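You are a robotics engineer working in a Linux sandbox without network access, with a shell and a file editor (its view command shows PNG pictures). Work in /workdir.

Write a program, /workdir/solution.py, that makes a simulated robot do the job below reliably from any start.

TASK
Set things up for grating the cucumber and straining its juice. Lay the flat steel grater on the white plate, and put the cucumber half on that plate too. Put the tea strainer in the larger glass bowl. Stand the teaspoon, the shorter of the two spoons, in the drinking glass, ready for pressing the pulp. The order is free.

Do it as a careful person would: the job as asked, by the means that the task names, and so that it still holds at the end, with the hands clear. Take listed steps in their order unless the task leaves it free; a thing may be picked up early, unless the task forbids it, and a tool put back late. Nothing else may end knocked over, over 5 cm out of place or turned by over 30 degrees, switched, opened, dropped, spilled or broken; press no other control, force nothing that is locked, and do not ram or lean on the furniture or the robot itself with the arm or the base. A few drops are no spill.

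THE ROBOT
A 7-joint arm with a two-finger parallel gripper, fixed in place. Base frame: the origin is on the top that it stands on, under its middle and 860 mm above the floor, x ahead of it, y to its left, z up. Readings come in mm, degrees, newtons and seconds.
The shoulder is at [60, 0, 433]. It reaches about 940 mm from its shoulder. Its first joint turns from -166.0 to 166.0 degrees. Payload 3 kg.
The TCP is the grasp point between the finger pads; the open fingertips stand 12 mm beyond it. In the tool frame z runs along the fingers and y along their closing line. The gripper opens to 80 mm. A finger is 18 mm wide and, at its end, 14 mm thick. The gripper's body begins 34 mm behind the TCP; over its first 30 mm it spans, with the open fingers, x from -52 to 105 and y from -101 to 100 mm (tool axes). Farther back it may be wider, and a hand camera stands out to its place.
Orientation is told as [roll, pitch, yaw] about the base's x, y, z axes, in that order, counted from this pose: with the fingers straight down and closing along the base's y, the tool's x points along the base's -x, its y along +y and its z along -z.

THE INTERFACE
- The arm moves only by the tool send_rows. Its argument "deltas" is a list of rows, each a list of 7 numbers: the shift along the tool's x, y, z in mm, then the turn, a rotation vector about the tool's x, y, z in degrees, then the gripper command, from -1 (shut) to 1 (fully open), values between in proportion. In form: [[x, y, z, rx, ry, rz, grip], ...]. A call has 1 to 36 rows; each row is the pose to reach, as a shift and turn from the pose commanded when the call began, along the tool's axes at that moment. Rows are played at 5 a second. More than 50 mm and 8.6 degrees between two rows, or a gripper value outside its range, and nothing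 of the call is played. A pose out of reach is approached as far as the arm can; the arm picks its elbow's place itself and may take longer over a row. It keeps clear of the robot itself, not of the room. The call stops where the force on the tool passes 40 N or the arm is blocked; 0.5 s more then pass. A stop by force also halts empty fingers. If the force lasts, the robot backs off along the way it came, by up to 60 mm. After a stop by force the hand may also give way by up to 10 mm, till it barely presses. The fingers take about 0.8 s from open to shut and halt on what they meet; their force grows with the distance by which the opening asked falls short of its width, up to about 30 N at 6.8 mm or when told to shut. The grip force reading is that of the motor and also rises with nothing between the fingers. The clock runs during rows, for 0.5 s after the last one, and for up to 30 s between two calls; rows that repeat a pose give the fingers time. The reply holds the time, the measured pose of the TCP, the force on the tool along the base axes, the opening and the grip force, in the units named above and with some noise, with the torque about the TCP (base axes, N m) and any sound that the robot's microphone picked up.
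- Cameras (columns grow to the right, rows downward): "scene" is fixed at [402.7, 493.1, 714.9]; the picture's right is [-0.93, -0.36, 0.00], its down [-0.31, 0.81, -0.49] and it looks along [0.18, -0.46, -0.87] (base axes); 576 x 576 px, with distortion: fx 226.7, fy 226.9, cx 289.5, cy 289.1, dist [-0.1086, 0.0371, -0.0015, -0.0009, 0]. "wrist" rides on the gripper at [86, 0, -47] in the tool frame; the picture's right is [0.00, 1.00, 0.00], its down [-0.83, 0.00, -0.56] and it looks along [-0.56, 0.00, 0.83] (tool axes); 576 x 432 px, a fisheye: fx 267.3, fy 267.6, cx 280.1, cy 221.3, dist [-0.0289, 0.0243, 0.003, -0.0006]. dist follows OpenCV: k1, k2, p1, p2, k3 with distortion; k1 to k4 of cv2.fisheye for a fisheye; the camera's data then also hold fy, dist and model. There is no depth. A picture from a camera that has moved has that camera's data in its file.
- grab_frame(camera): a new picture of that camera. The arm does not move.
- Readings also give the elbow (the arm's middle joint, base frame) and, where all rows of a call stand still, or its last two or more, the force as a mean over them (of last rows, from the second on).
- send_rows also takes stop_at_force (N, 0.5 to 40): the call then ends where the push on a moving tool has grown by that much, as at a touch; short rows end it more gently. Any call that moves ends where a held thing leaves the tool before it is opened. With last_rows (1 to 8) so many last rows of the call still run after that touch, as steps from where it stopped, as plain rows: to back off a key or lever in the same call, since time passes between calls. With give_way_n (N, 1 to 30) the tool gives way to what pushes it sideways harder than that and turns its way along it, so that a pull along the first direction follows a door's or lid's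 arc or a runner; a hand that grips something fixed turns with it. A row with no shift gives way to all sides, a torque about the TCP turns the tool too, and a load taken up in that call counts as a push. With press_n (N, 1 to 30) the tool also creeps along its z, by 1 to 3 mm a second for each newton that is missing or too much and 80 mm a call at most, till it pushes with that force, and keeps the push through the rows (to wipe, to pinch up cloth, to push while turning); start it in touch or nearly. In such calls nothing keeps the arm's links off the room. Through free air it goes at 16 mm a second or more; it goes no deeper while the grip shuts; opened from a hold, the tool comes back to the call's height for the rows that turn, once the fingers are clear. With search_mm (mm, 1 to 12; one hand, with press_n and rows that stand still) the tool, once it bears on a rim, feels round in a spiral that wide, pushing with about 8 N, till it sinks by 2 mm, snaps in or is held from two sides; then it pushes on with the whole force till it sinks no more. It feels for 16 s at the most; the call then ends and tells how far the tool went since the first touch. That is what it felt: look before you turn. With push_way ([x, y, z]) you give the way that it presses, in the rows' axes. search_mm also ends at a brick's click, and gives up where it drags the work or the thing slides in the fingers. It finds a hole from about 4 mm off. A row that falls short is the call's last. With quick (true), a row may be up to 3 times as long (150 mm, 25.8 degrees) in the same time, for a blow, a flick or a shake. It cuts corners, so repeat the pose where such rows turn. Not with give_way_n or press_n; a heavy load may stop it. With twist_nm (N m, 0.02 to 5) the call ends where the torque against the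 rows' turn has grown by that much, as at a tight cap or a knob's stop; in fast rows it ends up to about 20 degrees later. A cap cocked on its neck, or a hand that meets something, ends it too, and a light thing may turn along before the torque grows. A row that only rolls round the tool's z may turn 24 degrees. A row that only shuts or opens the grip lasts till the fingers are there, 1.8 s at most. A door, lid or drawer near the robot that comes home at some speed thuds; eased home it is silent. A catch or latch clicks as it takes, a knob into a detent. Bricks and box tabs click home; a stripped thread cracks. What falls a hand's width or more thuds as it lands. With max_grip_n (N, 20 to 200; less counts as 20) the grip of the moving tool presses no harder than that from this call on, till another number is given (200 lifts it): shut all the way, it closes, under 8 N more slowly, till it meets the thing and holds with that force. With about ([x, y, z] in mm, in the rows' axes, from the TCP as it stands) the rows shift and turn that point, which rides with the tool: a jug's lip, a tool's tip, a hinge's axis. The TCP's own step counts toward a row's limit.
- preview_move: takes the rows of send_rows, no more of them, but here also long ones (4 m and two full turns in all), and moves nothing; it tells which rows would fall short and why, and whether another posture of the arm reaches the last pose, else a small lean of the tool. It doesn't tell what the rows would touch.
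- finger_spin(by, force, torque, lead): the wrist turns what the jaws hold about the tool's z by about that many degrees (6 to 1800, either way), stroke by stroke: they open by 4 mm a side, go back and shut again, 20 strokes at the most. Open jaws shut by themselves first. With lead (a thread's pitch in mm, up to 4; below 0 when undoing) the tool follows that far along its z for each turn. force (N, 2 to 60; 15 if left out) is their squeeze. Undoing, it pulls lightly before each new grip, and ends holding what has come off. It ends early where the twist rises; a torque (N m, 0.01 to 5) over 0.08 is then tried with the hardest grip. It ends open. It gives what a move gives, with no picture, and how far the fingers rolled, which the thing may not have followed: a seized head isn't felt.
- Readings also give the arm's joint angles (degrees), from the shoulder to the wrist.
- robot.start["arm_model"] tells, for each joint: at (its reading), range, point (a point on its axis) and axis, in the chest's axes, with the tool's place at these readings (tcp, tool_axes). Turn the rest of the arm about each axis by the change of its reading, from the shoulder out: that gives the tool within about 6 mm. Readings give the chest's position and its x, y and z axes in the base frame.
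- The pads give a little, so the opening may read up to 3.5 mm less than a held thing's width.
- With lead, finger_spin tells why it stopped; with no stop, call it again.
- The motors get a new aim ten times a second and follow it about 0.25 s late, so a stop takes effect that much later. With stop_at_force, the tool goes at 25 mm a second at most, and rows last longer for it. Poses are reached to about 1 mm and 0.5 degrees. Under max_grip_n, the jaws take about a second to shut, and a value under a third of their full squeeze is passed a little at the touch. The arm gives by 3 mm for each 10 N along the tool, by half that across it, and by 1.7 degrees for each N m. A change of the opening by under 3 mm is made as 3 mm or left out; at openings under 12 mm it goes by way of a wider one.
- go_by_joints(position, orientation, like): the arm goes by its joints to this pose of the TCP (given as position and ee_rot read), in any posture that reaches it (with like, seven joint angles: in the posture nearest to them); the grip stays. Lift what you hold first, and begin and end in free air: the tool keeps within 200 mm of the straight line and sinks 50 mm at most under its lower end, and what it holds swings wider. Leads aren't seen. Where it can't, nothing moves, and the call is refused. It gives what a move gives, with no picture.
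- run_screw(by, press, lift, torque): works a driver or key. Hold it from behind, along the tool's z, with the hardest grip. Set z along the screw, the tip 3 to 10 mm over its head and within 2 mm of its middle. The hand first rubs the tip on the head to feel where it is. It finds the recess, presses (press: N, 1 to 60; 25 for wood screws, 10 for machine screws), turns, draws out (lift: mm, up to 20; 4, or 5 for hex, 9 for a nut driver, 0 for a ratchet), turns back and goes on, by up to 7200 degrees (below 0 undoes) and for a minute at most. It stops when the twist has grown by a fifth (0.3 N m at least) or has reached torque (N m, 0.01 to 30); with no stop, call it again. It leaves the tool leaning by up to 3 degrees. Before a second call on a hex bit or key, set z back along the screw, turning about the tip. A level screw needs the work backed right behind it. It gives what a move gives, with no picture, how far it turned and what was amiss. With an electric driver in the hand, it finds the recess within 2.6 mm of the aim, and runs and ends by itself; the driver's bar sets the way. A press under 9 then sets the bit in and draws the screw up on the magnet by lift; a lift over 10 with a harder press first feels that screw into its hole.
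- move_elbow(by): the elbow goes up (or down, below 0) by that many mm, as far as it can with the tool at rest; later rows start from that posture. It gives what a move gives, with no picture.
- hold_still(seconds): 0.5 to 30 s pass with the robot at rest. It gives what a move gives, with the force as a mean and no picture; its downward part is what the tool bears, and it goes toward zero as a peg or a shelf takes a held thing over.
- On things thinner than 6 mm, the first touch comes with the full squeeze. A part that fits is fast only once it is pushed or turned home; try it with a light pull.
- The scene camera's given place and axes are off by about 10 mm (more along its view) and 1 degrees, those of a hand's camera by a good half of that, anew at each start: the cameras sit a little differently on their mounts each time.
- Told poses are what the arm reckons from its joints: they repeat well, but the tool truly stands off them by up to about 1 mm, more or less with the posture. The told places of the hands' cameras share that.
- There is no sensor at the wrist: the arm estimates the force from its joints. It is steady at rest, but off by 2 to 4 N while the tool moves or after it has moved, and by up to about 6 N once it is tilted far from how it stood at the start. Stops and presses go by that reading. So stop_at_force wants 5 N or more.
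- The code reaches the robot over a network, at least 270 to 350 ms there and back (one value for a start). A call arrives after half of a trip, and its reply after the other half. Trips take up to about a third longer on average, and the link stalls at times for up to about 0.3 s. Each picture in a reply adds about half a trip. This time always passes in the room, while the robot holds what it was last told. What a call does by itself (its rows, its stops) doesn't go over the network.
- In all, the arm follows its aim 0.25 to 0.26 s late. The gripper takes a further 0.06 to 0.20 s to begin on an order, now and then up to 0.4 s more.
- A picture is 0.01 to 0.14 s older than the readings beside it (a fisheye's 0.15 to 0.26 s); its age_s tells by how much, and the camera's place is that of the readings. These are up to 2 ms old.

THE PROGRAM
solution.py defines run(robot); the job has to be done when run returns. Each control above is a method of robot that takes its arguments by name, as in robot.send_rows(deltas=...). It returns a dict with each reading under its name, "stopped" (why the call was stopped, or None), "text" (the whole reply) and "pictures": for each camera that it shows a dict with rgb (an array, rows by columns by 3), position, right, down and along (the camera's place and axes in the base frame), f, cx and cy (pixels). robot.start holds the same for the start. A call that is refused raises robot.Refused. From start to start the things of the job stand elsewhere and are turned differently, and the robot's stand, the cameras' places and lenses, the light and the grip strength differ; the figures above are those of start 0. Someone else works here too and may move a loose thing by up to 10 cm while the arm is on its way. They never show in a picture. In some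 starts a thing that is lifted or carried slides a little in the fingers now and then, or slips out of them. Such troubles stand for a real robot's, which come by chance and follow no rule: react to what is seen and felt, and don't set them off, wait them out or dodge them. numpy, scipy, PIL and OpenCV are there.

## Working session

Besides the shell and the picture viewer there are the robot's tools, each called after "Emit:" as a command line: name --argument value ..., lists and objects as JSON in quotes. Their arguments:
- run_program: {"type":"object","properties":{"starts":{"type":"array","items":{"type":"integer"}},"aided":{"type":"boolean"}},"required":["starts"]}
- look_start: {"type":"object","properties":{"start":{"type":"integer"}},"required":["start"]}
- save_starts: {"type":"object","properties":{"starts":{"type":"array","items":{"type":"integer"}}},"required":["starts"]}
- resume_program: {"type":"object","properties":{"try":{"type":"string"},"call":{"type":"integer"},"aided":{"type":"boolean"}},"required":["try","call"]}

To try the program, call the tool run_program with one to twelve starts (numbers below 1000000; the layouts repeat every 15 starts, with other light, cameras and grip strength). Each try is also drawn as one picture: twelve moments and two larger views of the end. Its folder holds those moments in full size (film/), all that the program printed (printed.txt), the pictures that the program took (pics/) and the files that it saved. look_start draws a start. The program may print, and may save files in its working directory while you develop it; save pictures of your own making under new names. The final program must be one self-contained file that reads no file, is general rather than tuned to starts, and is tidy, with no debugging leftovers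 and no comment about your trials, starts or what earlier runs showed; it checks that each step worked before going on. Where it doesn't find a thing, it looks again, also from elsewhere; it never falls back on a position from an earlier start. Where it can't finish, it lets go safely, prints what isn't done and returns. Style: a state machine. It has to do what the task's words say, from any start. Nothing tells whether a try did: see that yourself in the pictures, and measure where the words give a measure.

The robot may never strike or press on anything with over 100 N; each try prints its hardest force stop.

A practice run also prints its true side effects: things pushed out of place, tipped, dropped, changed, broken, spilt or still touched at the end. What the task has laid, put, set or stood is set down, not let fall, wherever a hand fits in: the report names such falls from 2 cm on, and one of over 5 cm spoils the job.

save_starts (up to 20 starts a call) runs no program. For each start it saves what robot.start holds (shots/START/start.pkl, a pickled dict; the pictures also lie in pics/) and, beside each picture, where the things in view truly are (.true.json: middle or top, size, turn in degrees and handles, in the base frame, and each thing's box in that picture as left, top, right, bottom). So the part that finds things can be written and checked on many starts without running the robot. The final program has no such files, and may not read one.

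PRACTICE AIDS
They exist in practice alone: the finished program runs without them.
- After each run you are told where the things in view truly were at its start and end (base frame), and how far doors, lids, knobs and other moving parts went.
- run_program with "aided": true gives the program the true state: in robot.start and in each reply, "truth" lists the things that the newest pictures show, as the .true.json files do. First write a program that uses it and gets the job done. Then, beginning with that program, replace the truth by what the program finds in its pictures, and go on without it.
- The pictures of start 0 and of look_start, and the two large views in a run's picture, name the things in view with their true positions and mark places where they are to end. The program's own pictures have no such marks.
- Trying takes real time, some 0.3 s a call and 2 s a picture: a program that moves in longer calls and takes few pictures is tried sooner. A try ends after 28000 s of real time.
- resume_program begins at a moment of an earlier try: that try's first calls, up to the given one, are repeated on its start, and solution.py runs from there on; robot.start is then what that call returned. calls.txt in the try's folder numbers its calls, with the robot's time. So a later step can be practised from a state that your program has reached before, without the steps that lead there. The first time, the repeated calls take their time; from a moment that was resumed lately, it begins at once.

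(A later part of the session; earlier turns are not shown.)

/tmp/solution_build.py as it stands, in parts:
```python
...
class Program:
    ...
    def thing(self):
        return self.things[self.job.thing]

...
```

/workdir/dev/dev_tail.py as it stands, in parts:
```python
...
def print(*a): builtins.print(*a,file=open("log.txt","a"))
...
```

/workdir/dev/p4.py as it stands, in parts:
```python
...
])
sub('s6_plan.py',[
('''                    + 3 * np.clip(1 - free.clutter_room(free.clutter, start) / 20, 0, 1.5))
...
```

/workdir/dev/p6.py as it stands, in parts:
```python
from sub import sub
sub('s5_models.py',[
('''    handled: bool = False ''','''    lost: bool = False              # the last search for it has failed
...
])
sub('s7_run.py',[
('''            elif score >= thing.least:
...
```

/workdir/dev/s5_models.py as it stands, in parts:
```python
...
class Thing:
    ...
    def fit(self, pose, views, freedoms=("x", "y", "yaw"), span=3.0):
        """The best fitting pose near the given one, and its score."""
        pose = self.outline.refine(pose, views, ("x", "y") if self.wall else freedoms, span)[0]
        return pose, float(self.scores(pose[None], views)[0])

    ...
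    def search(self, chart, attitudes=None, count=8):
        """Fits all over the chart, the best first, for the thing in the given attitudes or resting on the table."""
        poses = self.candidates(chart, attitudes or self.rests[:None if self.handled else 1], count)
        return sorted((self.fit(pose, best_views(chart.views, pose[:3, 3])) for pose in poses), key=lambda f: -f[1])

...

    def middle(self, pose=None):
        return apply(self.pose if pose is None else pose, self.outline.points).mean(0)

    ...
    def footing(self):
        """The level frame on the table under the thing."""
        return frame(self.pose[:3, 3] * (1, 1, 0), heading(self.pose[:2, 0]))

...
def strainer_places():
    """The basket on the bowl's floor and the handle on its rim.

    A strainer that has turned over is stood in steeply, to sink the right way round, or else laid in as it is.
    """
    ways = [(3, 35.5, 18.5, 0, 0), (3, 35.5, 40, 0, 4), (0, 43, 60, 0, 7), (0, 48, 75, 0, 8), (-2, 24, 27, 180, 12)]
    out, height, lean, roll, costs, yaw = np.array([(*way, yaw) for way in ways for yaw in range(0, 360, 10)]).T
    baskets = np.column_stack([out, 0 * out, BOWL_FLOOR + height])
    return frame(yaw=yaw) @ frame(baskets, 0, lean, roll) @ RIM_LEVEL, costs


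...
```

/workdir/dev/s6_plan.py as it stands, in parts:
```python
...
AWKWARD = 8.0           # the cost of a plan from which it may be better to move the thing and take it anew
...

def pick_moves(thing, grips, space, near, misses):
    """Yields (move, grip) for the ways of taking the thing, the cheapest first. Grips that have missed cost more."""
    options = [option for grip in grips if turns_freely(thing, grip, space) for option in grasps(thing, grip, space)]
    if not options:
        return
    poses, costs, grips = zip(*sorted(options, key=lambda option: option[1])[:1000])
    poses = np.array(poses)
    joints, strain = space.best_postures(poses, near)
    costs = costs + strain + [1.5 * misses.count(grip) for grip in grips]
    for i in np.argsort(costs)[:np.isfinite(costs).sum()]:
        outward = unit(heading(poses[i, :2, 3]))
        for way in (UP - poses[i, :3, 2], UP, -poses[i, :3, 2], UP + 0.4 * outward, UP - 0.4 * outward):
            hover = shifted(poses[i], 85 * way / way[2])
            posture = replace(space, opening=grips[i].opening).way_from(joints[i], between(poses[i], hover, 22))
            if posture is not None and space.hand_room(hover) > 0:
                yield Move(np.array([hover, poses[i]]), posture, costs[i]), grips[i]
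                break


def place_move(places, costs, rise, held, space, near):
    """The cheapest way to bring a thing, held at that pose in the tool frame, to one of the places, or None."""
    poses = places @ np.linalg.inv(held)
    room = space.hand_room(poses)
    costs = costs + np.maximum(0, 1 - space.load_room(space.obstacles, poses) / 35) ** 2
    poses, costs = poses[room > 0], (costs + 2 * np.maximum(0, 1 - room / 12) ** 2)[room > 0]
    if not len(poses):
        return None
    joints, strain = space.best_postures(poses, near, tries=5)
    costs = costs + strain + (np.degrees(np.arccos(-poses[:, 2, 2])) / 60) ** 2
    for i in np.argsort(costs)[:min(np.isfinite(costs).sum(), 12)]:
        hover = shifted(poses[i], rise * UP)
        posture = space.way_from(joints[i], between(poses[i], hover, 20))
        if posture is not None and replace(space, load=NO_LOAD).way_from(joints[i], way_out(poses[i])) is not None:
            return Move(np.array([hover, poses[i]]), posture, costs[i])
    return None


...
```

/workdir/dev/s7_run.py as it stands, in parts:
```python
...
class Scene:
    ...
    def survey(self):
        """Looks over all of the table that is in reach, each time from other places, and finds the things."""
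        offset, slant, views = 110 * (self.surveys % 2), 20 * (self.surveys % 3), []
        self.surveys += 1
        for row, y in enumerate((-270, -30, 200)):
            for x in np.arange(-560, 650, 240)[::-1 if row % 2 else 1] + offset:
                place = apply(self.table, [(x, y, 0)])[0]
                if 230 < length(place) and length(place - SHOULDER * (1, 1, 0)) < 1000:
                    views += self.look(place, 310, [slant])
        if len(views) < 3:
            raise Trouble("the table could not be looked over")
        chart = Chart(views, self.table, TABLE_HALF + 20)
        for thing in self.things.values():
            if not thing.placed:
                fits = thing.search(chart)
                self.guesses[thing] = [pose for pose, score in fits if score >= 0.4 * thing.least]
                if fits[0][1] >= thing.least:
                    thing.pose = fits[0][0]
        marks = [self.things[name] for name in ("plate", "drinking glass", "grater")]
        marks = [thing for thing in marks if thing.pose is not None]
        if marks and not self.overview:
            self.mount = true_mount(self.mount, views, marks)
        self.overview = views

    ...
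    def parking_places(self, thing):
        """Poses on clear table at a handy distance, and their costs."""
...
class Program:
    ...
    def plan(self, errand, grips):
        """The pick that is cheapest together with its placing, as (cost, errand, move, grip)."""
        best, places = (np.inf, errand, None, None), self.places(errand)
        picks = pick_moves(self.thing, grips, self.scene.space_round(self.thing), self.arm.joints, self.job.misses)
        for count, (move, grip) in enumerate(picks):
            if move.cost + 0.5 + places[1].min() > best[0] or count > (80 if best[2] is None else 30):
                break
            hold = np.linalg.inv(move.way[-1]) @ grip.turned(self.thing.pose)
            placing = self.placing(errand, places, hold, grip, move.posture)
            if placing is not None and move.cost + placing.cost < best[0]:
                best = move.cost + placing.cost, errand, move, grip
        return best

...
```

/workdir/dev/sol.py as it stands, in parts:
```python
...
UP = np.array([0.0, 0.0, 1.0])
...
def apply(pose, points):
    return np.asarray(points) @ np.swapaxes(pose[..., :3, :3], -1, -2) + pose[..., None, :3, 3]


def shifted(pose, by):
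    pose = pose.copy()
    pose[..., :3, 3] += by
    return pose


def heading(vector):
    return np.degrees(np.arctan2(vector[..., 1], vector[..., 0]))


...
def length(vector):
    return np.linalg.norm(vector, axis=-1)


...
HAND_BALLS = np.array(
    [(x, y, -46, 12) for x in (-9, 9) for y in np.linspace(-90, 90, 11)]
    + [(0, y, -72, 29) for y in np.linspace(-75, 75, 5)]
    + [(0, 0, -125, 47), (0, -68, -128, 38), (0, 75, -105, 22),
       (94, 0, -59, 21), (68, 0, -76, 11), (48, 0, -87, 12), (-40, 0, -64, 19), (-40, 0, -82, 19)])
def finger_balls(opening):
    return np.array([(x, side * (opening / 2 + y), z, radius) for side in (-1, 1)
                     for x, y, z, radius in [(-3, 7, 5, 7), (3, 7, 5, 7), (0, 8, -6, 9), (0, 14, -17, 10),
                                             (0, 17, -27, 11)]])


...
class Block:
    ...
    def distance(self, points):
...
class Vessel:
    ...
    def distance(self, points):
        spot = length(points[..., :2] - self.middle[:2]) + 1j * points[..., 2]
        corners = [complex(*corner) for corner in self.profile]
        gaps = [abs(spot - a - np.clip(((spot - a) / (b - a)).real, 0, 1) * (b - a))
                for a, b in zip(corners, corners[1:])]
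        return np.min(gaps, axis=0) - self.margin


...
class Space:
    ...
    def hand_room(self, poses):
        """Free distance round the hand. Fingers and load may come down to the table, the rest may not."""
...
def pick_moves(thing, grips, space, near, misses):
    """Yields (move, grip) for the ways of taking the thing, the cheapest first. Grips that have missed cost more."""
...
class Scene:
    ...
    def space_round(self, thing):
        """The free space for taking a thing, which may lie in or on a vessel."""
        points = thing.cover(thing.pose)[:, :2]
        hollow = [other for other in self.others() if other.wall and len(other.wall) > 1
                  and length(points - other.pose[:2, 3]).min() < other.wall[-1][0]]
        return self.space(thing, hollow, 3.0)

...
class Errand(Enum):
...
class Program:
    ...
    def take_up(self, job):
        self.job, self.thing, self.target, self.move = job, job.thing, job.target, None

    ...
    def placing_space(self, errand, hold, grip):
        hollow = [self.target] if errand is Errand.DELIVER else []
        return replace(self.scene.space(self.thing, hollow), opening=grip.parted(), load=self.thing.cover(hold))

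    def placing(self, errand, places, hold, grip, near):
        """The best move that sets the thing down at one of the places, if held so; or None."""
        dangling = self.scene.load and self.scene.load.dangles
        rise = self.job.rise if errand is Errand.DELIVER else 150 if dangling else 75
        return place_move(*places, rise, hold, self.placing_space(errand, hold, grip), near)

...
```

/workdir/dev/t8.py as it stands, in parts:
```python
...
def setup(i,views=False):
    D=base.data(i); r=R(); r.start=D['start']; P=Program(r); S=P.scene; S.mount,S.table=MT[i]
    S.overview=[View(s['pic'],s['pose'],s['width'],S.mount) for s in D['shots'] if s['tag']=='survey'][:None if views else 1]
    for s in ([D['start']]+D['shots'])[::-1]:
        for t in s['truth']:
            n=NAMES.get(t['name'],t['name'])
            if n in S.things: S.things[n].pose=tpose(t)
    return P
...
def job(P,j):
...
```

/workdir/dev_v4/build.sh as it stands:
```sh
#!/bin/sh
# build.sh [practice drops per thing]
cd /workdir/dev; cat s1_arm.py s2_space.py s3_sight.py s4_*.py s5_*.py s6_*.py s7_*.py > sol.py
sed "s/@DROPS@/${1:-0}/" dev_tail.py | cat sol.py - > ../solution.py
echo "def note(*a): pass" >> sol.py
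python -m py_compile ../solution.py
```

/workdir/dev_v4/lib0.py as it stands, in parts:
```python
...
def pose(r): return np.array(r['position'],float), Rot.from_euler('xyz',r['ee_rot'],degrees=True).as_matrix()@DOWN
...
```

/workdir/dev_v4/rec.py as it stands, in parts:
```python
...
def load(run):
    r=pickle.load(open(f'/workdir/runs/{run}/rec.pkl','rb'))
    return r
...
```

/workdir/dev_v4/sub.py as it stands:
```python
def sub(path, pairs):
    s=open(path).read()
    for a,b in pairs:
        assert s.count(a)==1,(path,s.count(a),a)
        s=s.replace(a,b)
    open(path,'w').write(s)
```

```bash
cd /workdir/dev && cat s3_sight.py s4_things.py; cat t8.py lg.sh rec.py
```

```text
# ---------------------------------------------------------------- pictures

CAMERA = frame([86, 0, -47], yaw=90, roll=-34.25)       # the wrist camera in the tool frame, as told
PAD_CORNER = np.array([9.0, 49.3, 9.0])                 # outer tip corner of a dark pad, fingers open


def blur(image, sigma):
    if np.iscomplexobj(image):
        return blur(image.real, sigma) + 1j * blur(image.imag, sigma)
    return cv2.GaussianBlur(np.ascontiguousarray(image, np.float32), (0, 0), sigma)


def sample(image, spots):
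    """The values of a real or complex image at pixel places given as column + 1j * row."""
    if np.iscomplexobj(image):
        return sample(image[..., None].view(np.float32), spots).view(np.complex64)[..., 0]
    places = np.ascontiguousarray(spots, np.complex64).reshape(-1, spots.shape[-1], 1).view(np.float32)
    return cv2.remap(image, places, None, cv2.INTER_LINEAR).reshape(spots.shape + image.shape[2:])


def level_grid(pose, half, step, height=0.0):
    """Points of a level rectangle round a pose, as rows along its x axis."""
    xs, ys = (np.arange(-(h // step), h // step + 1) * step for h in half)
    return apply(pose, np.stack(np.broadcast_arrays(xs, ys[:, None], height), -1)).astype(np.float32)


class View:
    """A picture of the wrist camera, with that camera's pose and the parts that the hand hides."""

    def __init__(self, picture, tool, opening, mount):
        self.picture, self.tool, self.opening = picture, tool, opening
        self.told = frame(picture["position"])
        self.told[:3, :3] = Rotation.from_matrix(
            np.column_stack([picture["right"], picture["down"], picture["along"]])).as_matrix()
        self.rgb = np.asarray(picture["rgb"])
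        self.set_mount(mount)

    def gray(self):
        return self.rgb.mean(-1, dtype=np.float32)

    def set_mount(self, mount):
        self.pose = self.told @ mount
        self.place = self.pose[:3, 3]
        self.open_part = np.zeros(self.rgb.shape[:2], np.uint8)
        self.open_part[4:390, 4:-4] = 1
        balls = np.vstack([finger_balls(self.opening), HAND_BALLS[HAND_BALLS[:, 0] == 9]])
        middles = apply(self.tool, balls[:, :3])
        sizes = 1.3 * self.picture["f"] * balls[:, 3] / length(middles - self.place) + 6
        for spot, size in zip(self.project(middles)[0], sizes):
            cv2.circle(self.open_part, (int(spot.real), int(spot.imag)), int(size), 0, -1)

    def hide(self, balls):
        """Leaves out the part of the picture that a held thing covers, given balls round it in the tool frame."""
        corners = np.vstack([balls[:, :3] + np.outer(balls[:, 3] + 3, way) for way in np.r_[np.eye(3), -np.eye(3)]])
        spots = self.project(apply(self.tool, corners))[0]
        cv2.fillConvexPoly(self.open_part, cv2.convexHull(np.int32(np.column_stack([spots.real, spots.imag]))), 0)

    def project(self, points, pose=None):
        """Pixel places of the points, and for each 1 if it is in sight, else 0."""
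        pose = (self.pose if pose is None else pose).astype(points.dtype)
        local = (points - pose[:3, 3]) @ pose[:3, :3]
        aside = np.hypot(local[..., 0], local[..., 1]) + 1e-6
        angle = np.arctan2(aside, local[..., 2])
        lens = self.picture
        bent = np.minimum(angle, 1.5)
        scale = bent * np.polyval(np.float32([*lens["dist"][3::-1], 1]), bent * bent) / aside
        spots = lens["cx"] + lens["f"] * scale * local[..., 0] + 1j * (lens["cy"] + lens["fy"] * scale * local[..., 1])
        return spots, sample(self.open_part, spots) * (angle < 1.02)

    def field(self, kind, distance):
        """A map of the picture, at a scale that suits things so far away.

        "green" and "pink" tell how much a pixel has that colour, "busy" how much sharp detail lies round it,
        and "edges" the strength and doubled direction of the edge through it.
        """
        if kind in ("green", "pink"):
            return self.scaled_field(kind, 1.0)
        return self.scaled_field(kind, float(2 ** (np.clip(np.round(2 * np.log2(350 / distance)), 0, 4) / 2)))

    @lru_cache(maxsize=24)
    def scaled_field(self, kind, scale):
        gray = self.gray()
        lit = gray > 60
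        if kind == "edges":
            down, right = np.gradient(blur(gray, 0.9 * np.sqrt(scale)))
            along = (1j * right - down) ** 2
            grain = 3 * np.median(abs(along[lit & (gray < 250)])) + 0.2
            here, around = blur(abs(along), scale), blur(abs(along), 4 * scale)
            return blur(along, scale) / (here + 1e-6) * np.maximum(here - 0.8 * around, 0) / (around + grain)
        if kind == "busy":
            detail = blur(abs(blur(gray, 0.9) - blur(gray, 2.0)), 1.2 * scale)
            return np.clip((detail - 1.5 * np.median(detail[lit])) / 3, 0, 1)
        red, green, blue = (blur(self.rgb, scale) / np.float32(np.median(self.rgb[lit], axis=0))).transpose(2, 0, 1)
        lead = (np.minimum(green - blue, 2.5 * (green - red) + 0.3 * (green - blue)) if kind == "green"
                else np.minimum(red - green, 2.5 * (blue - green)) - 0.25 * green)
        return np.clip(5 * lead / (green + 0.05) - 0.3, 0, 1)

    def weight(self, points):
        """How much the view counts at these points: the nearer the more, and from afar the steeper the more."""
        distance = length(points - self.place)
        steepness = np.maximum((self.place[2] - points[..., 2]) / distance, 2 - distance / 150)
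        return (300 / np.maximum(distance, 220)) ** 3 * np.clip(steepness, 0, 1)

    def share_in_sight(self, points, tool):
        """What share of the points the camera would see with the tool at another pose."""
        return self.project(points, tool @ np.linalg.inv(self.tool) @ self.pose)[1].mean()


def find_mount(views):
    """How the wrist camera truly sits on its mount, from where the open fingers' pads appear."""
    view, step = views[0], 0.25
    gray = np.log(np.mean([v.gray() for v in views], axis=0) + 10)
    corners = []
    for side in (-1, 1):
        ys, zs = np.arange(20, 85, step), np.arange(-25, 45, step)
        plane = apply(view.tool, np.stack(np.broadcast_arrays(PAD_CORNER[0], side * ys, zs[:, None]), -1))
        spots = view.project(plane, view.told)[0]
        patch = blur(sample(gray, spots), 1.5)
        along, outward = np.gradient(patch)
        tip = cv2.blur(along, (26, 1), anchor=(25, 0))
        flank = cv2.blur(outward, (1, 40), anchor=(0, 39))
        dark = np.maximum(np.median(patch) - cv2.blur(patch, (26, 40), anchor=(25, 39)), 0)
        match = np.maximum(np.roll(tip, 4, axis=1), 0) * np.maximum(np.roll(flank, 4, axis=0), 0) * dark
        corners.append(spots.flat[match.argmax()])
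    true = apply(view.tool, [PAD_CORNER * (1, -1, 1), PAD_CORNER])

    def misfit(x):
        miss = view.project(true, view.told @ frame(x[:3], x[3]))[0] - corners
        return np.r_[miss.real, miss.imag, x / (20, 20, 40, 2)]

    x = least_squares(misfit, np.zeros(4)).x
    return frame(x[:3], x[3]) if length(x[:3]) < 35 and abs(x[3]) < 3 else None


def find_table(views):
    """The table's frame and a score from 0 to 1: its top is a rectangle brighter than what lies round it."""
    step, half = 5.0, 1600
    grid = level_grid(frame(), (half, half), step)
    slope, total = 0, 0.004
    for view in views:
        spots, seen = view.project(grid)
        down, right = np.gradient(blur(np.log(sample(blur(view.gray(), 1.0), spots) + 10), 1.0))
        weight = cv2.erode(seen, np.ones((9, 9), np.uint8)) * np.sqrt(view.weight(grid))
        slope, total = slope + weight * (right + 1j * down) / (np.hypot(right, down) + 0.015), total + weight
    slope = (slope / total).astype(np.complex64)
    wide, deep = (TABLE_HALF / step).astype(int)

    def best_at(yaw):
        turned = level_grid(frame(yaw=yaw) @ frame([0, TABLE_HALF[1] / 2, 0]), TABLE_HALF * (2, 1.5), step)
        local = sample(slope, (turned[..., 0] + half + 1j * (turned[..., 1] + half)) / step)
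        local = local * np.complex64(np.exp(-1j * np.radians(yaw)))
        long, short = cv2.blur(local.imag.copy(), (2 * wide, 1)), cv2.blur(local.real.copy(), (1, 2 * deep))
        middles = np.s_[deep:-deep, wide:-wide]
        score = (1.5 * np.roll(long, deep, 0) - 0.5 * np.roll(long, -deep, 0)
                 + 0.5 * (np.roll(short, wide, 1) - np.roll(short, -wide, 1)))[middles]
        return float(score.max()), yaw, tuple(turned[middles].reshape(-1, 3)[score.argmax()])

    rough = max(map(best_at, np.arange(-180, 180, 1.5)))[1]
    score, yaw, place = max(map(best_at, rough + np.arange(-1, 1.1, 0.25)))
    return frame(place, yaw), score


# ---------------------------------------------------------------- fitting shapes to pictures

ALL_FREEDOMS = ("x", "y", "z", "yaw", "pitch", "roll")


@dataclass
class Pattern:
    """Weighted points, with directions, at which a thing shows in one kind of map (see View.field)."""
    points: np.ndarray
    directions: np.ndarray
    weights: np.ndarray
    kind: str

    def __add__(self, other):
        return Pattern(np.vstack([self.points, other.points]), np.vstack([self.directions, other.directions]),
                       np.r_[self.weights, other.weights], self.kind)

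    def moved(self, matrix):
        return Pattern(apply(matrix, self.points), self.directions @ matrix[:3, :3].T, self.weights, self.kind)

    def mirrored(self):
        return self + self.moved(np.diag([1.0, -1, 1, 1]))

    def shares(self):
        return (self.weights / self.weights[self.weights > 0].sum()).astype(np.float32)

    def reach(self):
        return length(self.points[:, :2]).max()

    def responses(self, points, directions, view):
        """What the view shows at rows of points with their directions, and for each point 1 if it is in sight."""
        spots, seen = view.project(points)
        response = sample(view.field(self.kind, length(points.mean((0, 1)) - view.place)), spots)
        if self.kind == "edges":
            step = view.project(points + directions)[0] - spots + 1e-6
            response = np.minimum((response * step.conj() / step).real, 1.0)
        return response, seen

    def snapped(self, pose, view):
        """The points that the view shows clearly, each moved sideways onto the very edge that it shows there."""
        placed, offsets = self.moved(pose), np.linspace(-4, 4, 33)[:, None]
        sideways = np.cross(placed.directions, placed.points - view.place)
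        points = placed.points + offsets[..., None] * sideways / length(sideways)[:, None]
        response, seen = self.responses(points, placed.directions, view)
        response = response * seen * (1 - (offsets / 6) ** 2)
        clear = np.nonzero(response.max(0) > 0.4)[0]
        return Pattern(points[response.argmax(0)[clear], clear], placed.directions[clear], self.weights[clear],
                       self.kind).moved(np.linalg.inv(pose))

    def scores(self, poses, views):
        """How well the pattern fits the views at each of the poses, from 0 to 1."""
        points = apply(poses, self.points).astype(np.float32)
        directions = (self.directions @ np.swapaxes(poses[:, :3, :3], 1, 2)).astype(np.float32)
        found, total = 0, 0.05
        for view in views:
            response, seen = self.responses(points, directions, view)
            weight = seen * view.weight(points)
            found, total = found + weight * response, total + weight
        shown = (total > 0.06) @ np.maximum(self.shares(), 0)
        return (found / total) @ self.shares() / np.minimum(shown + 0.25, 1).clip(0.7)

    def refine(self, pose, views, freedoms=("x", "y", "yaw"), span=3.0, about=None):
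        """The best fitting pose near the given one, and its score. The freedoms count in the frame about."""
        about = frame(pose[:3, 3], heading(pose[:2, 0])) if about is None else about
        steps = dict.fromkeys(ALL_FREEDOMS, np.zeros(3 ** len(freedoms)))
        steps.update(zip(freedoms, combinations(*[(0, -1, 1)] * len(freedoms))))
        shifts = np.column_stack([steps["x"], steps["y"], steps["z"]])
        turns = np.degrees([steps["yaw"], steps["pitch"], 3 * steps["roll"]]) / self.reach()
        while span > 0.3:
            poses = about @ frame(span * shifts, *(span * turns)) @ np.linalg.inv(about) @ pose
            score = self.scores(poses, views)
            pose, span = poses[score.argmax()], span * (0.75 if score.argmax() else 0.5)
        return pose, float(score.max())


def line(corners, weight=1.0, spacing=5.0, kind="edges"):
    corners = np.array(corners, float)
    run = np.r_[0, np.cumsum(length(np.diff(corners, axis=0)))]
    stops = np.linspace(0, run[-1], max(2, round(run[-1] / spacing) + 1))
    ends = np.column_stack([np.interp(stops, run, c) for c in corners.T])
    steps = np.diff(ends, axis=0)
    return Pattern(ends[:-1] + steps / 2, steps / length(steps)[:, None], np.full(len(steps), weight), kind)


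def oval(middle, half_length, half_width, weight=1.0, count=40, pitch=0.0, kind="edges"):
    angles, size = np.arange(count) * 360 / count, (half_length, half_width, 0)
    steps = unit(angles + 90) * size
    flat = Pattern(unit(angles) * size, steps / length(steps)[:, None], np.full(count, weight), kind)
    return flat.moved(frame(middle, pitch=pitch))


def ring(radius, height, weight=1.0, count=48, kind="edges"):
    return oval((0, 0, height), radius, radius, weight, count, kind=kind)


def best_views(views, place, count=5):
    return sorted(views, key=lambda view: -float(view.weight(place) * view.project(place[None])[1][0]))[:count]


class Chart:
    """What several views show over a patch of the table, merged on a grid, level by level."""
    STEP, LEVEL, BORDER = 2.0, 8.0, 100

    def __init__(self, views, pose, half):
        self.views, self.yaw = views, heading(pose[:2, 0])
        self.grid = level_grid(pose, half, self.STEP)
        self.layers = {}

    def layer(self, kind, level):
        if (kind, level) not in self.layers:
            if len(self.layers) > 12:
                del self.layers[next(iter(self.layers))]
            height = (level + 0.5) * self.LEVEL
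            grid = self.grid + np.float32([0, 0, height])
            found, total = np.zeros(grid.shape[:2], np.complex64), np.full(grid.shape[:2], 0.15, np.float32)
            for view in self.views:
                rows, columns = np.nonzero(view.project(grid[::16, ::16])[1] * view.weight(grid[::16, ::16]) > 0.04)
                if len(rows) < 2:
                    continue
                part = np.s_[max(16 * rows.min() - 16, 0):16 * rows.max() + 16,
                             max(16 * columns.min() - 16, 0):16 * columns.max() + 16]
                spots, seen = view.project(grid[part])
                response = sample(view.field(kind, 0.7 * max(view.place[2] - height, 50)), spots)
                if kind == "edges":
                    edges, (down, right), response = response, np.gradient(spots), 0
                    for way in np.exp(1j * np.radians([0, 60, 120])).astype(np.complex64):
                        step = right * way.real + down * way.imag + 1e-6
                        response = response + np.minimum((edges * step.conj() / step).real, 1.0) * (way * way / 1.5)
                weight = seen * view.weight(grid[part])
                found[part] += weight * response
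                total[part] += weight
            found /= total
            self.layers[kind, level] = [np.pad(part, self.BORDER) for part in (found.real, found.imag)]
        return self.layers[kind, level]

    def search(self, pattern, is_round, count):
        """The poses on the table at which the pattern fits best, clear of the robot's foot."""
        rows, columns = self.grid.shape[:2]
        best, best_yaw = np.zeros((rows, columns), np.float32), np.zeros((rows, columns), np.float32)
        for yaw in [0] if is_round else np.arange(0, 360, np.degrees(4 / pattern.reach())):
            turned, score = pattern.moved(frame(yaw=yaw)), np.zeros_like(best)
            doubled = unit(2 * heading(turned.directions) * (pattern.kind == "edges"))[:, :2]
            for point, factors in zip(turned.points, doubled * pattern.shares()[:, None]):
                column, row = np.round(point[:2] / self.STEP).astype(int) + self.BORDER
                for layer, factor in zip(self.layer(pattern.kind, int(max(point[2], 0) // self.LEVEL)), factors):
                    cv2.scaleAdd(layer[row:row + rows, column:column + columns], float(factor), score, score)
            best_yaw[score > best] = yaw
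            best = np.maximum(best, score)
        best[length(self.grid) < FOOT_RADIUS + (pattern.reach() if is_round else 10)] = 0
        poses = []
        for _ in range(count):
            row, column = np.unravel_index(best.argmax(), best.shape)
            poses.append(frame(self.grid[row, column], self.yaw + best_yaw[row, column]))
            cv2.circle(best, (int(column), int(row)), 5, 0, -1)
        return poses


def true_mount(mount, views, things):
    """Tilts the camera about the fingertips, which it has right already, till the views agree best on the things."""
    pivot = frame(apply(np.linalg.inv(CAMERA @ mount), [PAD_CORNER * (1, 0, 1)])[0])
    chosen = [(thing, best_views(views, thing.pose[:3, 3], 6)) for thing in things]

    def agreement(candidate):
        for view in views:
            view.pose = view.told @ candidate
        return sum(thing.outline.refine(thing.pose, near, span=2.0)[1] for thing, near in chosen)

    for step in (0.4, 0.3, 0.15):
        tilts = frame((0, 0, 0), 0, *(step * combinations((0, -1, 1), (0, -1, 1))))
        mount = max(mount @ pivot @ tilts @ np.linalg.inv(pivot), key=agreement)
    agreement(mount)
    return mount
from sol import *
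import base,time,pickle,sys
MT=pickle.load(open('mt2.pkl','rb'))
NAMES={'spoon':'tablespoon','large glass bowl':'large bowl','tumbler':'drinking glass','small glass bowl':'small bowl','dip dish':'dish','rose water bottle':'bottle'}
def tpose(t): return frame([*t['centre'][:2],0],t['yaw']+(90 if t['name']=='grater' else 0))
class R: pass
def setup(i,views=False):
    D=base.data(i); r=R(); r.start=D['start']; P=Program(r); S=P.scene; S.mount,S.table=MT[i]
    S.overview=[View(s['pic'],s['pose'],s['width'],S.mount) for s in D['shots'] if s['tag']=='survey'][:None if views else 1]
    for s in ([D['start']]+D['shots'])[::-1]:
        for t in s['truth']:
            n=NAMES.get(t['name'],t['name'])
            if n in S.things: S.things[n].pose=tpose(t)
    return P
def desc(P,cost,errand,move,grip):
    held=np.linalg.inv(move.way[-1])@P.thing.pose; g=np.linalg.inv(held); pl=P.placing(errand,P.places(errand),held,grip,move.posture)
    z=g[:3,2]; W=pl.way[-1]@held
    return W,f"{P.thing.name[:6]} x{grip.point[0]:.0f} y{grip.yaw:.0f} a{np.degrees(np.arctan2(z[0],-z[2])):.0f} b{np.degrees(np.arcsin(z[1])):.0f} cam{'+' if g[0,0]>0 else '-'} c{move.cost:.1f}+{pl.cost:.1f} t{np.degrees(np.arccos(-pl.way[-1][2,2])):.0f}"+(f" s{np.degrees(np.arccos(W[2,2])):.0f}" if 'tea' in P.thing.name else '')
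def job(P,j):
    P.take_up(j); out=[]
    for k in range(3):
        j.tries+=1; b=P.plan(Errand.DELIVER,[g for g in j.thing.grips if not g.for_parking])
        if b[0]>AWKWARD*(1+j.thing.handled*j.tries/2): b=min(b,P.plan(Errand.PARK,j.thing.grips),key=lambda p:p[0])
        if b[2] is None: out.append(j.thing.name+' NONE'); break
        W,d=desc(P,*b); out.append(('PARK ' if b[1] is Errand.PARK else '')+d); P.thing.pose=W; P.thing.handled=True
        if b[1] is not Errand.PARK: break
    return ' > '.join(out)
if __name__=='__main__':
  for i in map(int,sys.argv[1:]):
    P=setup(i,True); t0=time.time()
    print(i,' | '.join(job(P,j) for j in P.jobs),round(time.time()-t0),flush=True)
#!/bin/sh
# compact log: lg.sh RUN
grep -v -e '^    [a-z]' -e '^== CHOOSE' -e '^== LIFT' -e '^== GRASP' -e '^== APPROACH' -e '^== LOWER' -e '^== RECOVER' -e '^== CARRY' -e '^== PLACE' /workdir/runs/$1/log.txt | sed -e 's/\.0\([],]\)/\1/g' -e 's/\.0 / /g' -e 's/, /,/g' -e 's/^   / /' -e 's/the force on the tool/force/' | cut -c1-170
import pickle,cv2,numpy as np,sys
sys.path.insert(0,'/workdir/dev')
import sol
from sol import *
def load(run):
    r=pickle.load(open(f'/workdir/runs/{run}/rec.pkl','rb'))
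    return r
def rgb(r,i): return cv2.imdecode(r['pics'][i]['pic']['rgb'],1)
def view(r,i,**k):
    p=r['pics'][i]; pic=dict(p['pic']); pic['rgb']=rgb(r,i)
    return View(pic,p['pose'],p['width'],r['mount'],**k)
def sheet(ims,out,cols=3,scale=1.0):
    ims=[cv2.resize(i,None,fx=scale,fy=scale,interpolation=cv2.INTER_AREA if scale<1 else cv2.INTER_CUBIC) for i in ims]
    h=max(i.shape[0] for i in ims); w=max(i.shape[1] for i in ims)
    rows=-(-len(ims)//cols); S=np.zeros((rows*h,cols*w,3),np.uint8)
    for k,i in enumerate(ims): S[k//cols*h:k//cols*h+i.shape[0],k%cols*w:k%cols*w+i.shape[1]]=i
    cv2.imwrite(out,S[...,::-1])
if __name__=='__main__':
    r=load(sys.argv[1]); ims=[]
    for i in sys.argv[2:]:
        im=rgb(r,int(i)).copy(); cv2.putText(im,i,(5,20),0,0.7,(255,0,0),2); ims.append(im)
    sheet(ims,'/tmp/s.png',3)
```

```bash
cd /workdir/dev && cat > t31.py <<'E'
from sol import *
import rec,t8,pickle
r=rec.load('016_start36')
pl=[x for x in r['rec'] if x['what']=='plan' and x['name']=='teaspoon']
print(len(pl)); x=pl[1]
P=t8.setup(6); S=P.scene; S.mount,S.table=r['mount'],r['table']
for n,p in x['poses'].items():
    S.things[n].pose=p
    print(n,None if p is None else (np.round(p[:3,3]),round(heading(p[:2,0])),round(p[2,2],2)))
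P.arm.joints=x['joints']; P.arm.width=80
j=P.jobs[3]; P.take_up(j); S.things['large bowl'].filled=True
places=P.places(Errand.DELIVER)
picks=pick_moves(P.thing,P.thing.grips,S.space_round(P.thing),P.arm.joints,[])
for c,(m,g) in enumerate(picks):
    if c>10: break
    hold=np.linalg.inv(m.way[-1])@P.thing.pose
    sp=P.placing_space(Errand.DELIVER,hold,g)
    poses=places[0]@np.linalg.inv(hold); room=sp.hand_room(poses)
    pl=P.placing(Errand.DELIVER,places,hold,g,m.posture)
    print(c,round(m.cost,1),g.point,(room>0).sum(),room.max().round(1),pl and pl.cost)
    if c<3:
        balls=np.vstack([HAND_BALLS,finger_balls(sp.opening),sp.load]); mid=apply(poses,balls[:,:3])
        for o in sp.obstacles:
            d=(o.distance(mid)-balls[:,3]).min(-1)
            if (d<0).any(): print('   ',np.round(o.pose[:3,3]),o.half,o.heights,o.radius,(d<0).mean().round(2))
E
python t31.py
```

```text
12
grater (array([406., 245.,  16.]), 164, np.float64(1.0))
cucumber half (array([437., 157.,   7.]), -11, np.float64(1.0))
tea strainer (array([219., 407.,  32.]), 72, np.float64(0.86))
teaspoon (array([616.,  57.,   0.]), 61, np.float64(1.0))
tablespoon (array([836., 280.,   0.]), 93, np.float64(1.0))
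plate (array([446., 208.,   0.]), 1, np.float64(1.0))
large bowl (array([239., 454.,   0.]), 0, np.float64(1.0))
drinking glass (array([458., 513.,   0.]), 0, np.float64(1.0))
small bowl (array([444., 534.,   0.]), 1, np.float64(1.0))
dish (array([938., 499.,   0.]), 1, np.float64(1.0))
bottle (array([399., 617.,   0.]), 1, np.float64(1.0))
0 0.5 (-27, 0, 6.1) 0 -23.5 None
    [230. 439.  12.] (np.float64(53.035714285714285), np.float64(33.53169548885461)) (np.float64(0.0), np.float64(52.0)) 0.0 0.02
    [446. 208.   0.] (0, 0) (-50, 22) 113 0.0
    [239. 454.   0.] (0, 0) (-50, 69) 82 0.14
    [444. 534.   0.] (0, 0) (-50, 49) 52 1.0
    [399. 617.   0.] (0, 0) (-50, 153) 36 0.47
    [453. 942.   0.] (np.float64(2000.0), np.float64(244.0)) (-900, 2000) 0.0 0.14
1 0.7 (-27, 0, 6.1) 0 -23.5 None
    [230. 439.  12.] (np.float64(53.035714285714285), np.float64(33.53169548885461)) (np.float64(0.0), np.float64(52.0)) 0.0 0.0
    [239. 454.   0.] (0, 0) (-50, 69) 82 0.07
    [444. 534.   0.] (0, 0) (-50, 49) 52 1.0
    [399. 617.   0.] (0, 0) (-50, 153) 36 0.47
    [453. 942.   0.] (np.float64(2000.0), np.float64(244.0)) (-900, 2000) 0.0 0.15
2 0.9 (-17, 0, 8.1) 0 -23.5 None
    [230. 439.  12.] (np.float64(53.035714285714285), np.float64(33.53169548885461)) (np.float64(0.0), np.float64(52.0)) 0.0 0.02
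    [446. 208.   0.] (0, 0) (-50, 22) 113 0.0
    [239. 454.   0.] (0, 0) (-50, 69) 82 0.2
    [444. 534.   0.] (0, 0) (-50, 49) 52 1.0
    [399. 617.   0.] (0, 0) (-50, 153) 36 0.47
    [453. 942.   0.] (np.float64(2000.0), np.float64(244.0)) (-900, 2000) 0.0 0.13
3 1.0 (-17, 0, 8.1) 0 -23.5 None
4 1.0 (-38, 0, 4.3) 0 -23.5 None
5 1.2 (-17, 0, 8.1) 0 -23.5 None
6 1.2 (-17, 0, 8.1) 0 -23.5 None
7 1.3 (-27, 0, 6.1) 0 -23.5 None
8 1.3 (-17, 0, 8.1) 0 -23.5 None
9 1.3 (-38, 0, 4.3) 0 -23.5 None
10 1.3 (-27, 0, 6.1) 0 -23.5 None
```

```bash
cd /workdir/dev && sed -n 1,22p ../runs/016_start36/log.txt | cut -c1-160; grep -h -e '^    small bowl' -e '^    dish' -e '^    bottle' -e '^    tablespoon' ../runs/0*/log.txt | awk '{print}' | sed 's/ pic.*//' | grep -v 'err [0-9]\.' | cut -c1-120
```

```text
== ORIENT  call 2 t 606
   table [461, 286, 0] 0.75 1.31
== SURVEY  call 15 t 631
== CHOOSE  call 41 t 671 real 87 MB 265
    grater [406, 245, 18] y164 t4 true [406, 245, 19] y164 t175 err 0.1 pic 16
    cucumber half [437, 157, 26] y-11 t0 true [437, 157, 25] y-11 t3 err 0.0 pic 16
    tea strainer [284, 236, 24] y-110 t0 true [320, 185, 19] y-131 t170 err 62.4 pic 16
    teaspoon [776, 272, 7] y84 t0 true [775, 271, 7] y84 t0 err 1.6 pic 16
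    tablespoon [835, 283, 0] true [835, 281, 9] err 2.5 pic 16
    plate [444, 210, 0] true [444, 208, 11] err 1.9 pic 16
    large bowl [239, 456, 0] true [239, 455, 35] err 1.4 pic 16
    drinking glass [459, 516, 0] true [458, 514, 46] err 1.7 pic 16
    small bowl [199, 260, 0] true [200, 261, 24] err 1.1 pic 16
    dish [941, 504, 0] true [940, 501, 15] err 2.7 pic 16
    bottle [396, 618, 0] true [400, 621, 74] err 5.0 pic 16
== LOCATE tea strainer call 41 t 671
   find large bowl score 0.42 [240, 454, 0] true [239, 455, 35] err 1.3 pic 18 views 2
   placed tea strainer score 0.10 met True [227, 489, 55] y-72 t36 true [320, 185, 19] y-131 t170 err 317.5 pic 18
   propped tea strainer score 0.24 (flat 0.11) [320, 184, 21] y-132 t168 true [320, 185, 19] y-131 t170 err 1.1 pic 21
   propped tea strainer score 0.24 (flat 0.24) [320, 184, 21] y-132 t169 true [320, 185, 19] y-131 t170 err 1.1 pic 21
   find tea strainer score 0.24 [320, 184, 21] y-132 t168 true [320, 185, 19] y-131 t170 err 1.1 pic 21 views 3
   propped tea strainer score 0.22 (flat 0.15) [320, 183, 22] y-127 t162 true [320, 185, 19] y-131 t170 err 1.9 pic 24
    bottle ([589.2, -26.8], 'true [600.0, -29.0, 74.0] yaw -82.0 tilt 0 z[0.0, 148.0] err 11.0')
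    bottle ([419.4, 490.0], 'true [424.0, 500.0, 74.0] yaw 8.0 tilt 0 z[0.0, 148.0] err 11.0')
    bottle ([394.2, 611.2], 'true [400.0, 621.0, 74.0] yaw 8.0 tilt 0 z[0.0, 148.0] err 11.4')
    bottle ([391.6, 619.2], 'true [400.0, 626.0, 74.0] yaw 8.0 tilt 0 z[0.0, 148.0] err 10.9')
    bottle ([610.7, 117.1], 'true [619.0, 124.0, 74.0] yaw -37.0 tilt 0 z[0.0, 148.0] err 10.8')
    bottle None
    dish ([769.8, 594.5], 'true [1077.0, 430.0, 15.0] yaw 0.0 tilt 0 z[0.0, 30.0] err 348.4')
    small bowl None
    bottle None
```

```bash
cd /workdir/dev && cat t30.py; ls ../runs
```

```text
from t8 import *
for i in map(int,sys.argv[1:]):
    P=setup(i,True); S=P.scene; ch=Chart(S.overview,S.table,TABLE_HALF+20); out=[]
    for n in ('tea strainer','teaspoon','grater'):
        th=S.things[n]; f=th.search(ch); ok=[pose_gap(p,th.pose)[0]<15 for p,s in f]
        out.append(f"{n[:6]} {max([s for (p,s),o in zip(f,ok) if o],default=0):.2f}/{max([s for (p,s),o in zip(f,ok) if not o],default=0):.2f}")
    print(i,*out,flush=True)
002_start1
003_start4
004_start12
005_start0
005_start1
005_start10
005_start11
005_start2
005_start3
005_start4
005_start5
005_start6
005_start7
005_start8
005_start9
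006_start13
006_start14
007_start0
008_start0
009_start4
010_start0
010_start1
010_start10
010_start12
010_start2
010_start3
010_start4
010_start5
010_start6
010_start7
010_start8
010_start9
011_start16
011_start17
011_start18
011_start20
011_start23
012_start30
012_start31
012_start32
012_start33
012_start34
013_start31
013_start35
013_start36
013_start37
013_start38
014_start36
015_start36
016_start36
```

```bash
cd /workdir && cp -r dev dev_v5 && cd dev && cat sub.py && python - <<'E'
from sub import sub
sub('s5_models.py',[('''    def middle(self, pose=None):
''','''    def clashes(self, pose, other):
        """Whether the thing can't lie at that pose, as the other one is there."""
        gap = length(pose[:2, 3] - other.pose[:2, 3])
        if self.wall and other.wall:
            return gap < 0.8 * (self.wall[-1][0] + other.wall[-1][0])
        return not (self.wall or other.wall or self.handled) and gap < 35 and abs(pose[:2, 0] @ other.pose[:2, 0]) > 0.95

    def middle(self, pose=None):
'''),
("(-2, 24, 27, 180, 12)]","(-2, 24, 27, 180, 30)]")])
sub('s7_run.py',[('''        for thing in self.things.values():
            if not thing.placed:
                fits = thing.search(chart)
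                self.guesses[thing] = [pose for pose, score in fits if score >= 0.4 * thing.least]
                if fits[0][1] >= thing.least:
                    thing.pose = fits[0][0]
''','''        found = []
        for thing in self.things.values():
            if not thing.placed:
                fits = [fit for fit in thing.search(chart) if not any(thing.clashes(fit[0], other) for other in found)]
                self.guesses[thing] = [pose for pose, score in fits if score >= 0.4 * thing.least]
                if fits and fits[0][1] >= thing.least:
                    thing.pose = fits[0][0]
                    found.append(thing)
'''),
('''        picks = pick_moves(self.thing, grips, self.scene.space_round(self.thing), self.arm.joints, self.job.misses)
        for count, (move, grip) in enumerate(picks):
            if move.cost + 0.5 + places[1].min() > best[0] or count > (80 if best[2] is None else 30):
''','''        picks = pick_moves(self.thing, grips, places, self.scene.space_round(self.thing), self.arm.joints,
                           self.job.misses)
        for count, (move, grip, least) in enumerate(picks):
            if least + 0.5 > best[0] or count > (80 if best[0] > AWKWARD else 30):
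''')])
sub('s6_plan.py',[('''def pick_moves(thing, grips, space, near, misses):
    """Yields (move, grip) for the ways of taking the thing, the cheapest first. Grips that have missed cost more."""
''','''def lean_cost(height):
    """The cost of setting a thing down with a tool whose z axis has this upward part."""
    return (np.degrees(np.arccos(np.clip(-height, -1, 1))) / 60) ** 2


def pick_moves(thing, grips, places, space, near, misses):
    """Yields (move, grip, least cost with a placing) for the ways of taking the thing, the cheapest first.

    Grips that have missed cost more.
    """
'''),
('''    for i in np.argsort(costs)[:np.isfinite(costs).sum()]:
        outward =''','''    least = costs + (places[1] + lean_cost(poses[:, :3, 2] @ thing.pose[:3, :3] @ places[0][:, 2, :3].T)).min(1)
    for i in np.argsort(least)[:np.isfinite(least).sum()]:
        outward ='''),
("posture, costs[i]), grips[i]\n","posture, costs[i]), grips[i], least[i]\n"),
("costs + strain + (np.degrees(np.arccos(-poses[:, 2, 2])) / 60) ** 2","costs + strain + lean_cost(poses[:, 2, 2])")])
E
./build.sh; cat > t32.py <<'E'
from t8 import *
# overturned strainer on a parking spot
for i in map(int,sys.argv[1:]):
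    P=setup(i,True); S=P.scene; j=P.jobs[2]; P.take_up(j); th=j.thing; t0=time.time()
    th.pose=th.footing()@th.rests[1]; th.handled=True
    pl,c=S.parking_places(th); th.pose=shifted(pl[0],-0.5*UP); j.tries=1
    print(i,job(P,j),round(time.time()-t0),flush=True)
E
(python t32.py 0 1 2 3 4 5 6 7 & python t32.py 8 9 10 11 12 13 14; wait)
```

```text
def sub(path, pairs):
    s=open(path).read()
    for a,b in pairs:
        assert s.count(a)==1,(path,s.count(a),a)
        s=s.replace(a,b)
    open(path,'w').write(s)
8 tea st x-65 y0 a-166 b0 cam- c3.4+12.3 t105 s89 2
0 tea st x-65 y0 a-166 b0 cam- c3.5+12.2 t105 s89 2
9 tea st x-45 y0 a179 b-0 cam- c3.6+12.1 t90 s89 2
1 tea st x-45 y0 a179 b0 cam- c3.2+11.2 t90 s89 2
2 PARK tea st x-10 y0 a-151 b-0 cam- c1.7+1.3 t15 s166 > PARK tea st x-10 y0 a-151 b0 cam- c1.5+1.3 t15 s166 > PARK tea st x-10 y0 a-151 b-0 cam- c1.5+1.3 t15 s166 3
10 PARK tea st x-10 y0 a-166 b0 cam- c1.6+0.3 t0 s166 > tea st x-65 y0 a-166 b0 cam- c3.4+12.9 t105 s89 4
3 PARK tea st x-10 y0 a-166 b0 cam- c1.5+1.7 t0 s166 > tea st x-25 y0 a159 b-0 cam+ c6.7+10.8 t70 s89 4
11 PARK tea st x-10 y0 a-166 b0 cam- c1.5+0.2 t0 s166 > tea st x-65 y0 a-166 b0 cam- c4.3+12.8 t105 s89 5
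12 tea st x-45 y0 a179 b0 cam- c3.9+11.7 t90 s89 2
4 PARK tea st x-10 y0 a-166 b0 cam- c1.6+1.5 t0 s166 > tea st x-65 y0 a-166 b0 cam- c3.5+12.5 t105 s89 5
5 tea st x-65 y0 a-166 b0 cam- c3.6+12.3 t105 s89 2
13 PARK tea st x-10 y0 a-166 b0 cam- c1.5+0.2 t0 s166 > tea st x-45 y0 a179 b0 cam- c3.4+12.6 t90 s89 5
6 tea st x-65 y0 a-166 b0 cam- c3.6+12.2 t105 s89 2
14 tea st x-65 y0 a-166 b-0 cam- c3.7+12.2 t105 s89 2
7 PARK tea st x-10 y0 a-166 b0 cam- c1.5+0.2 t0 s166 > tea st x-65 y0 a-166 b0 cam- c3.4+13.0 t105 s89 5
```

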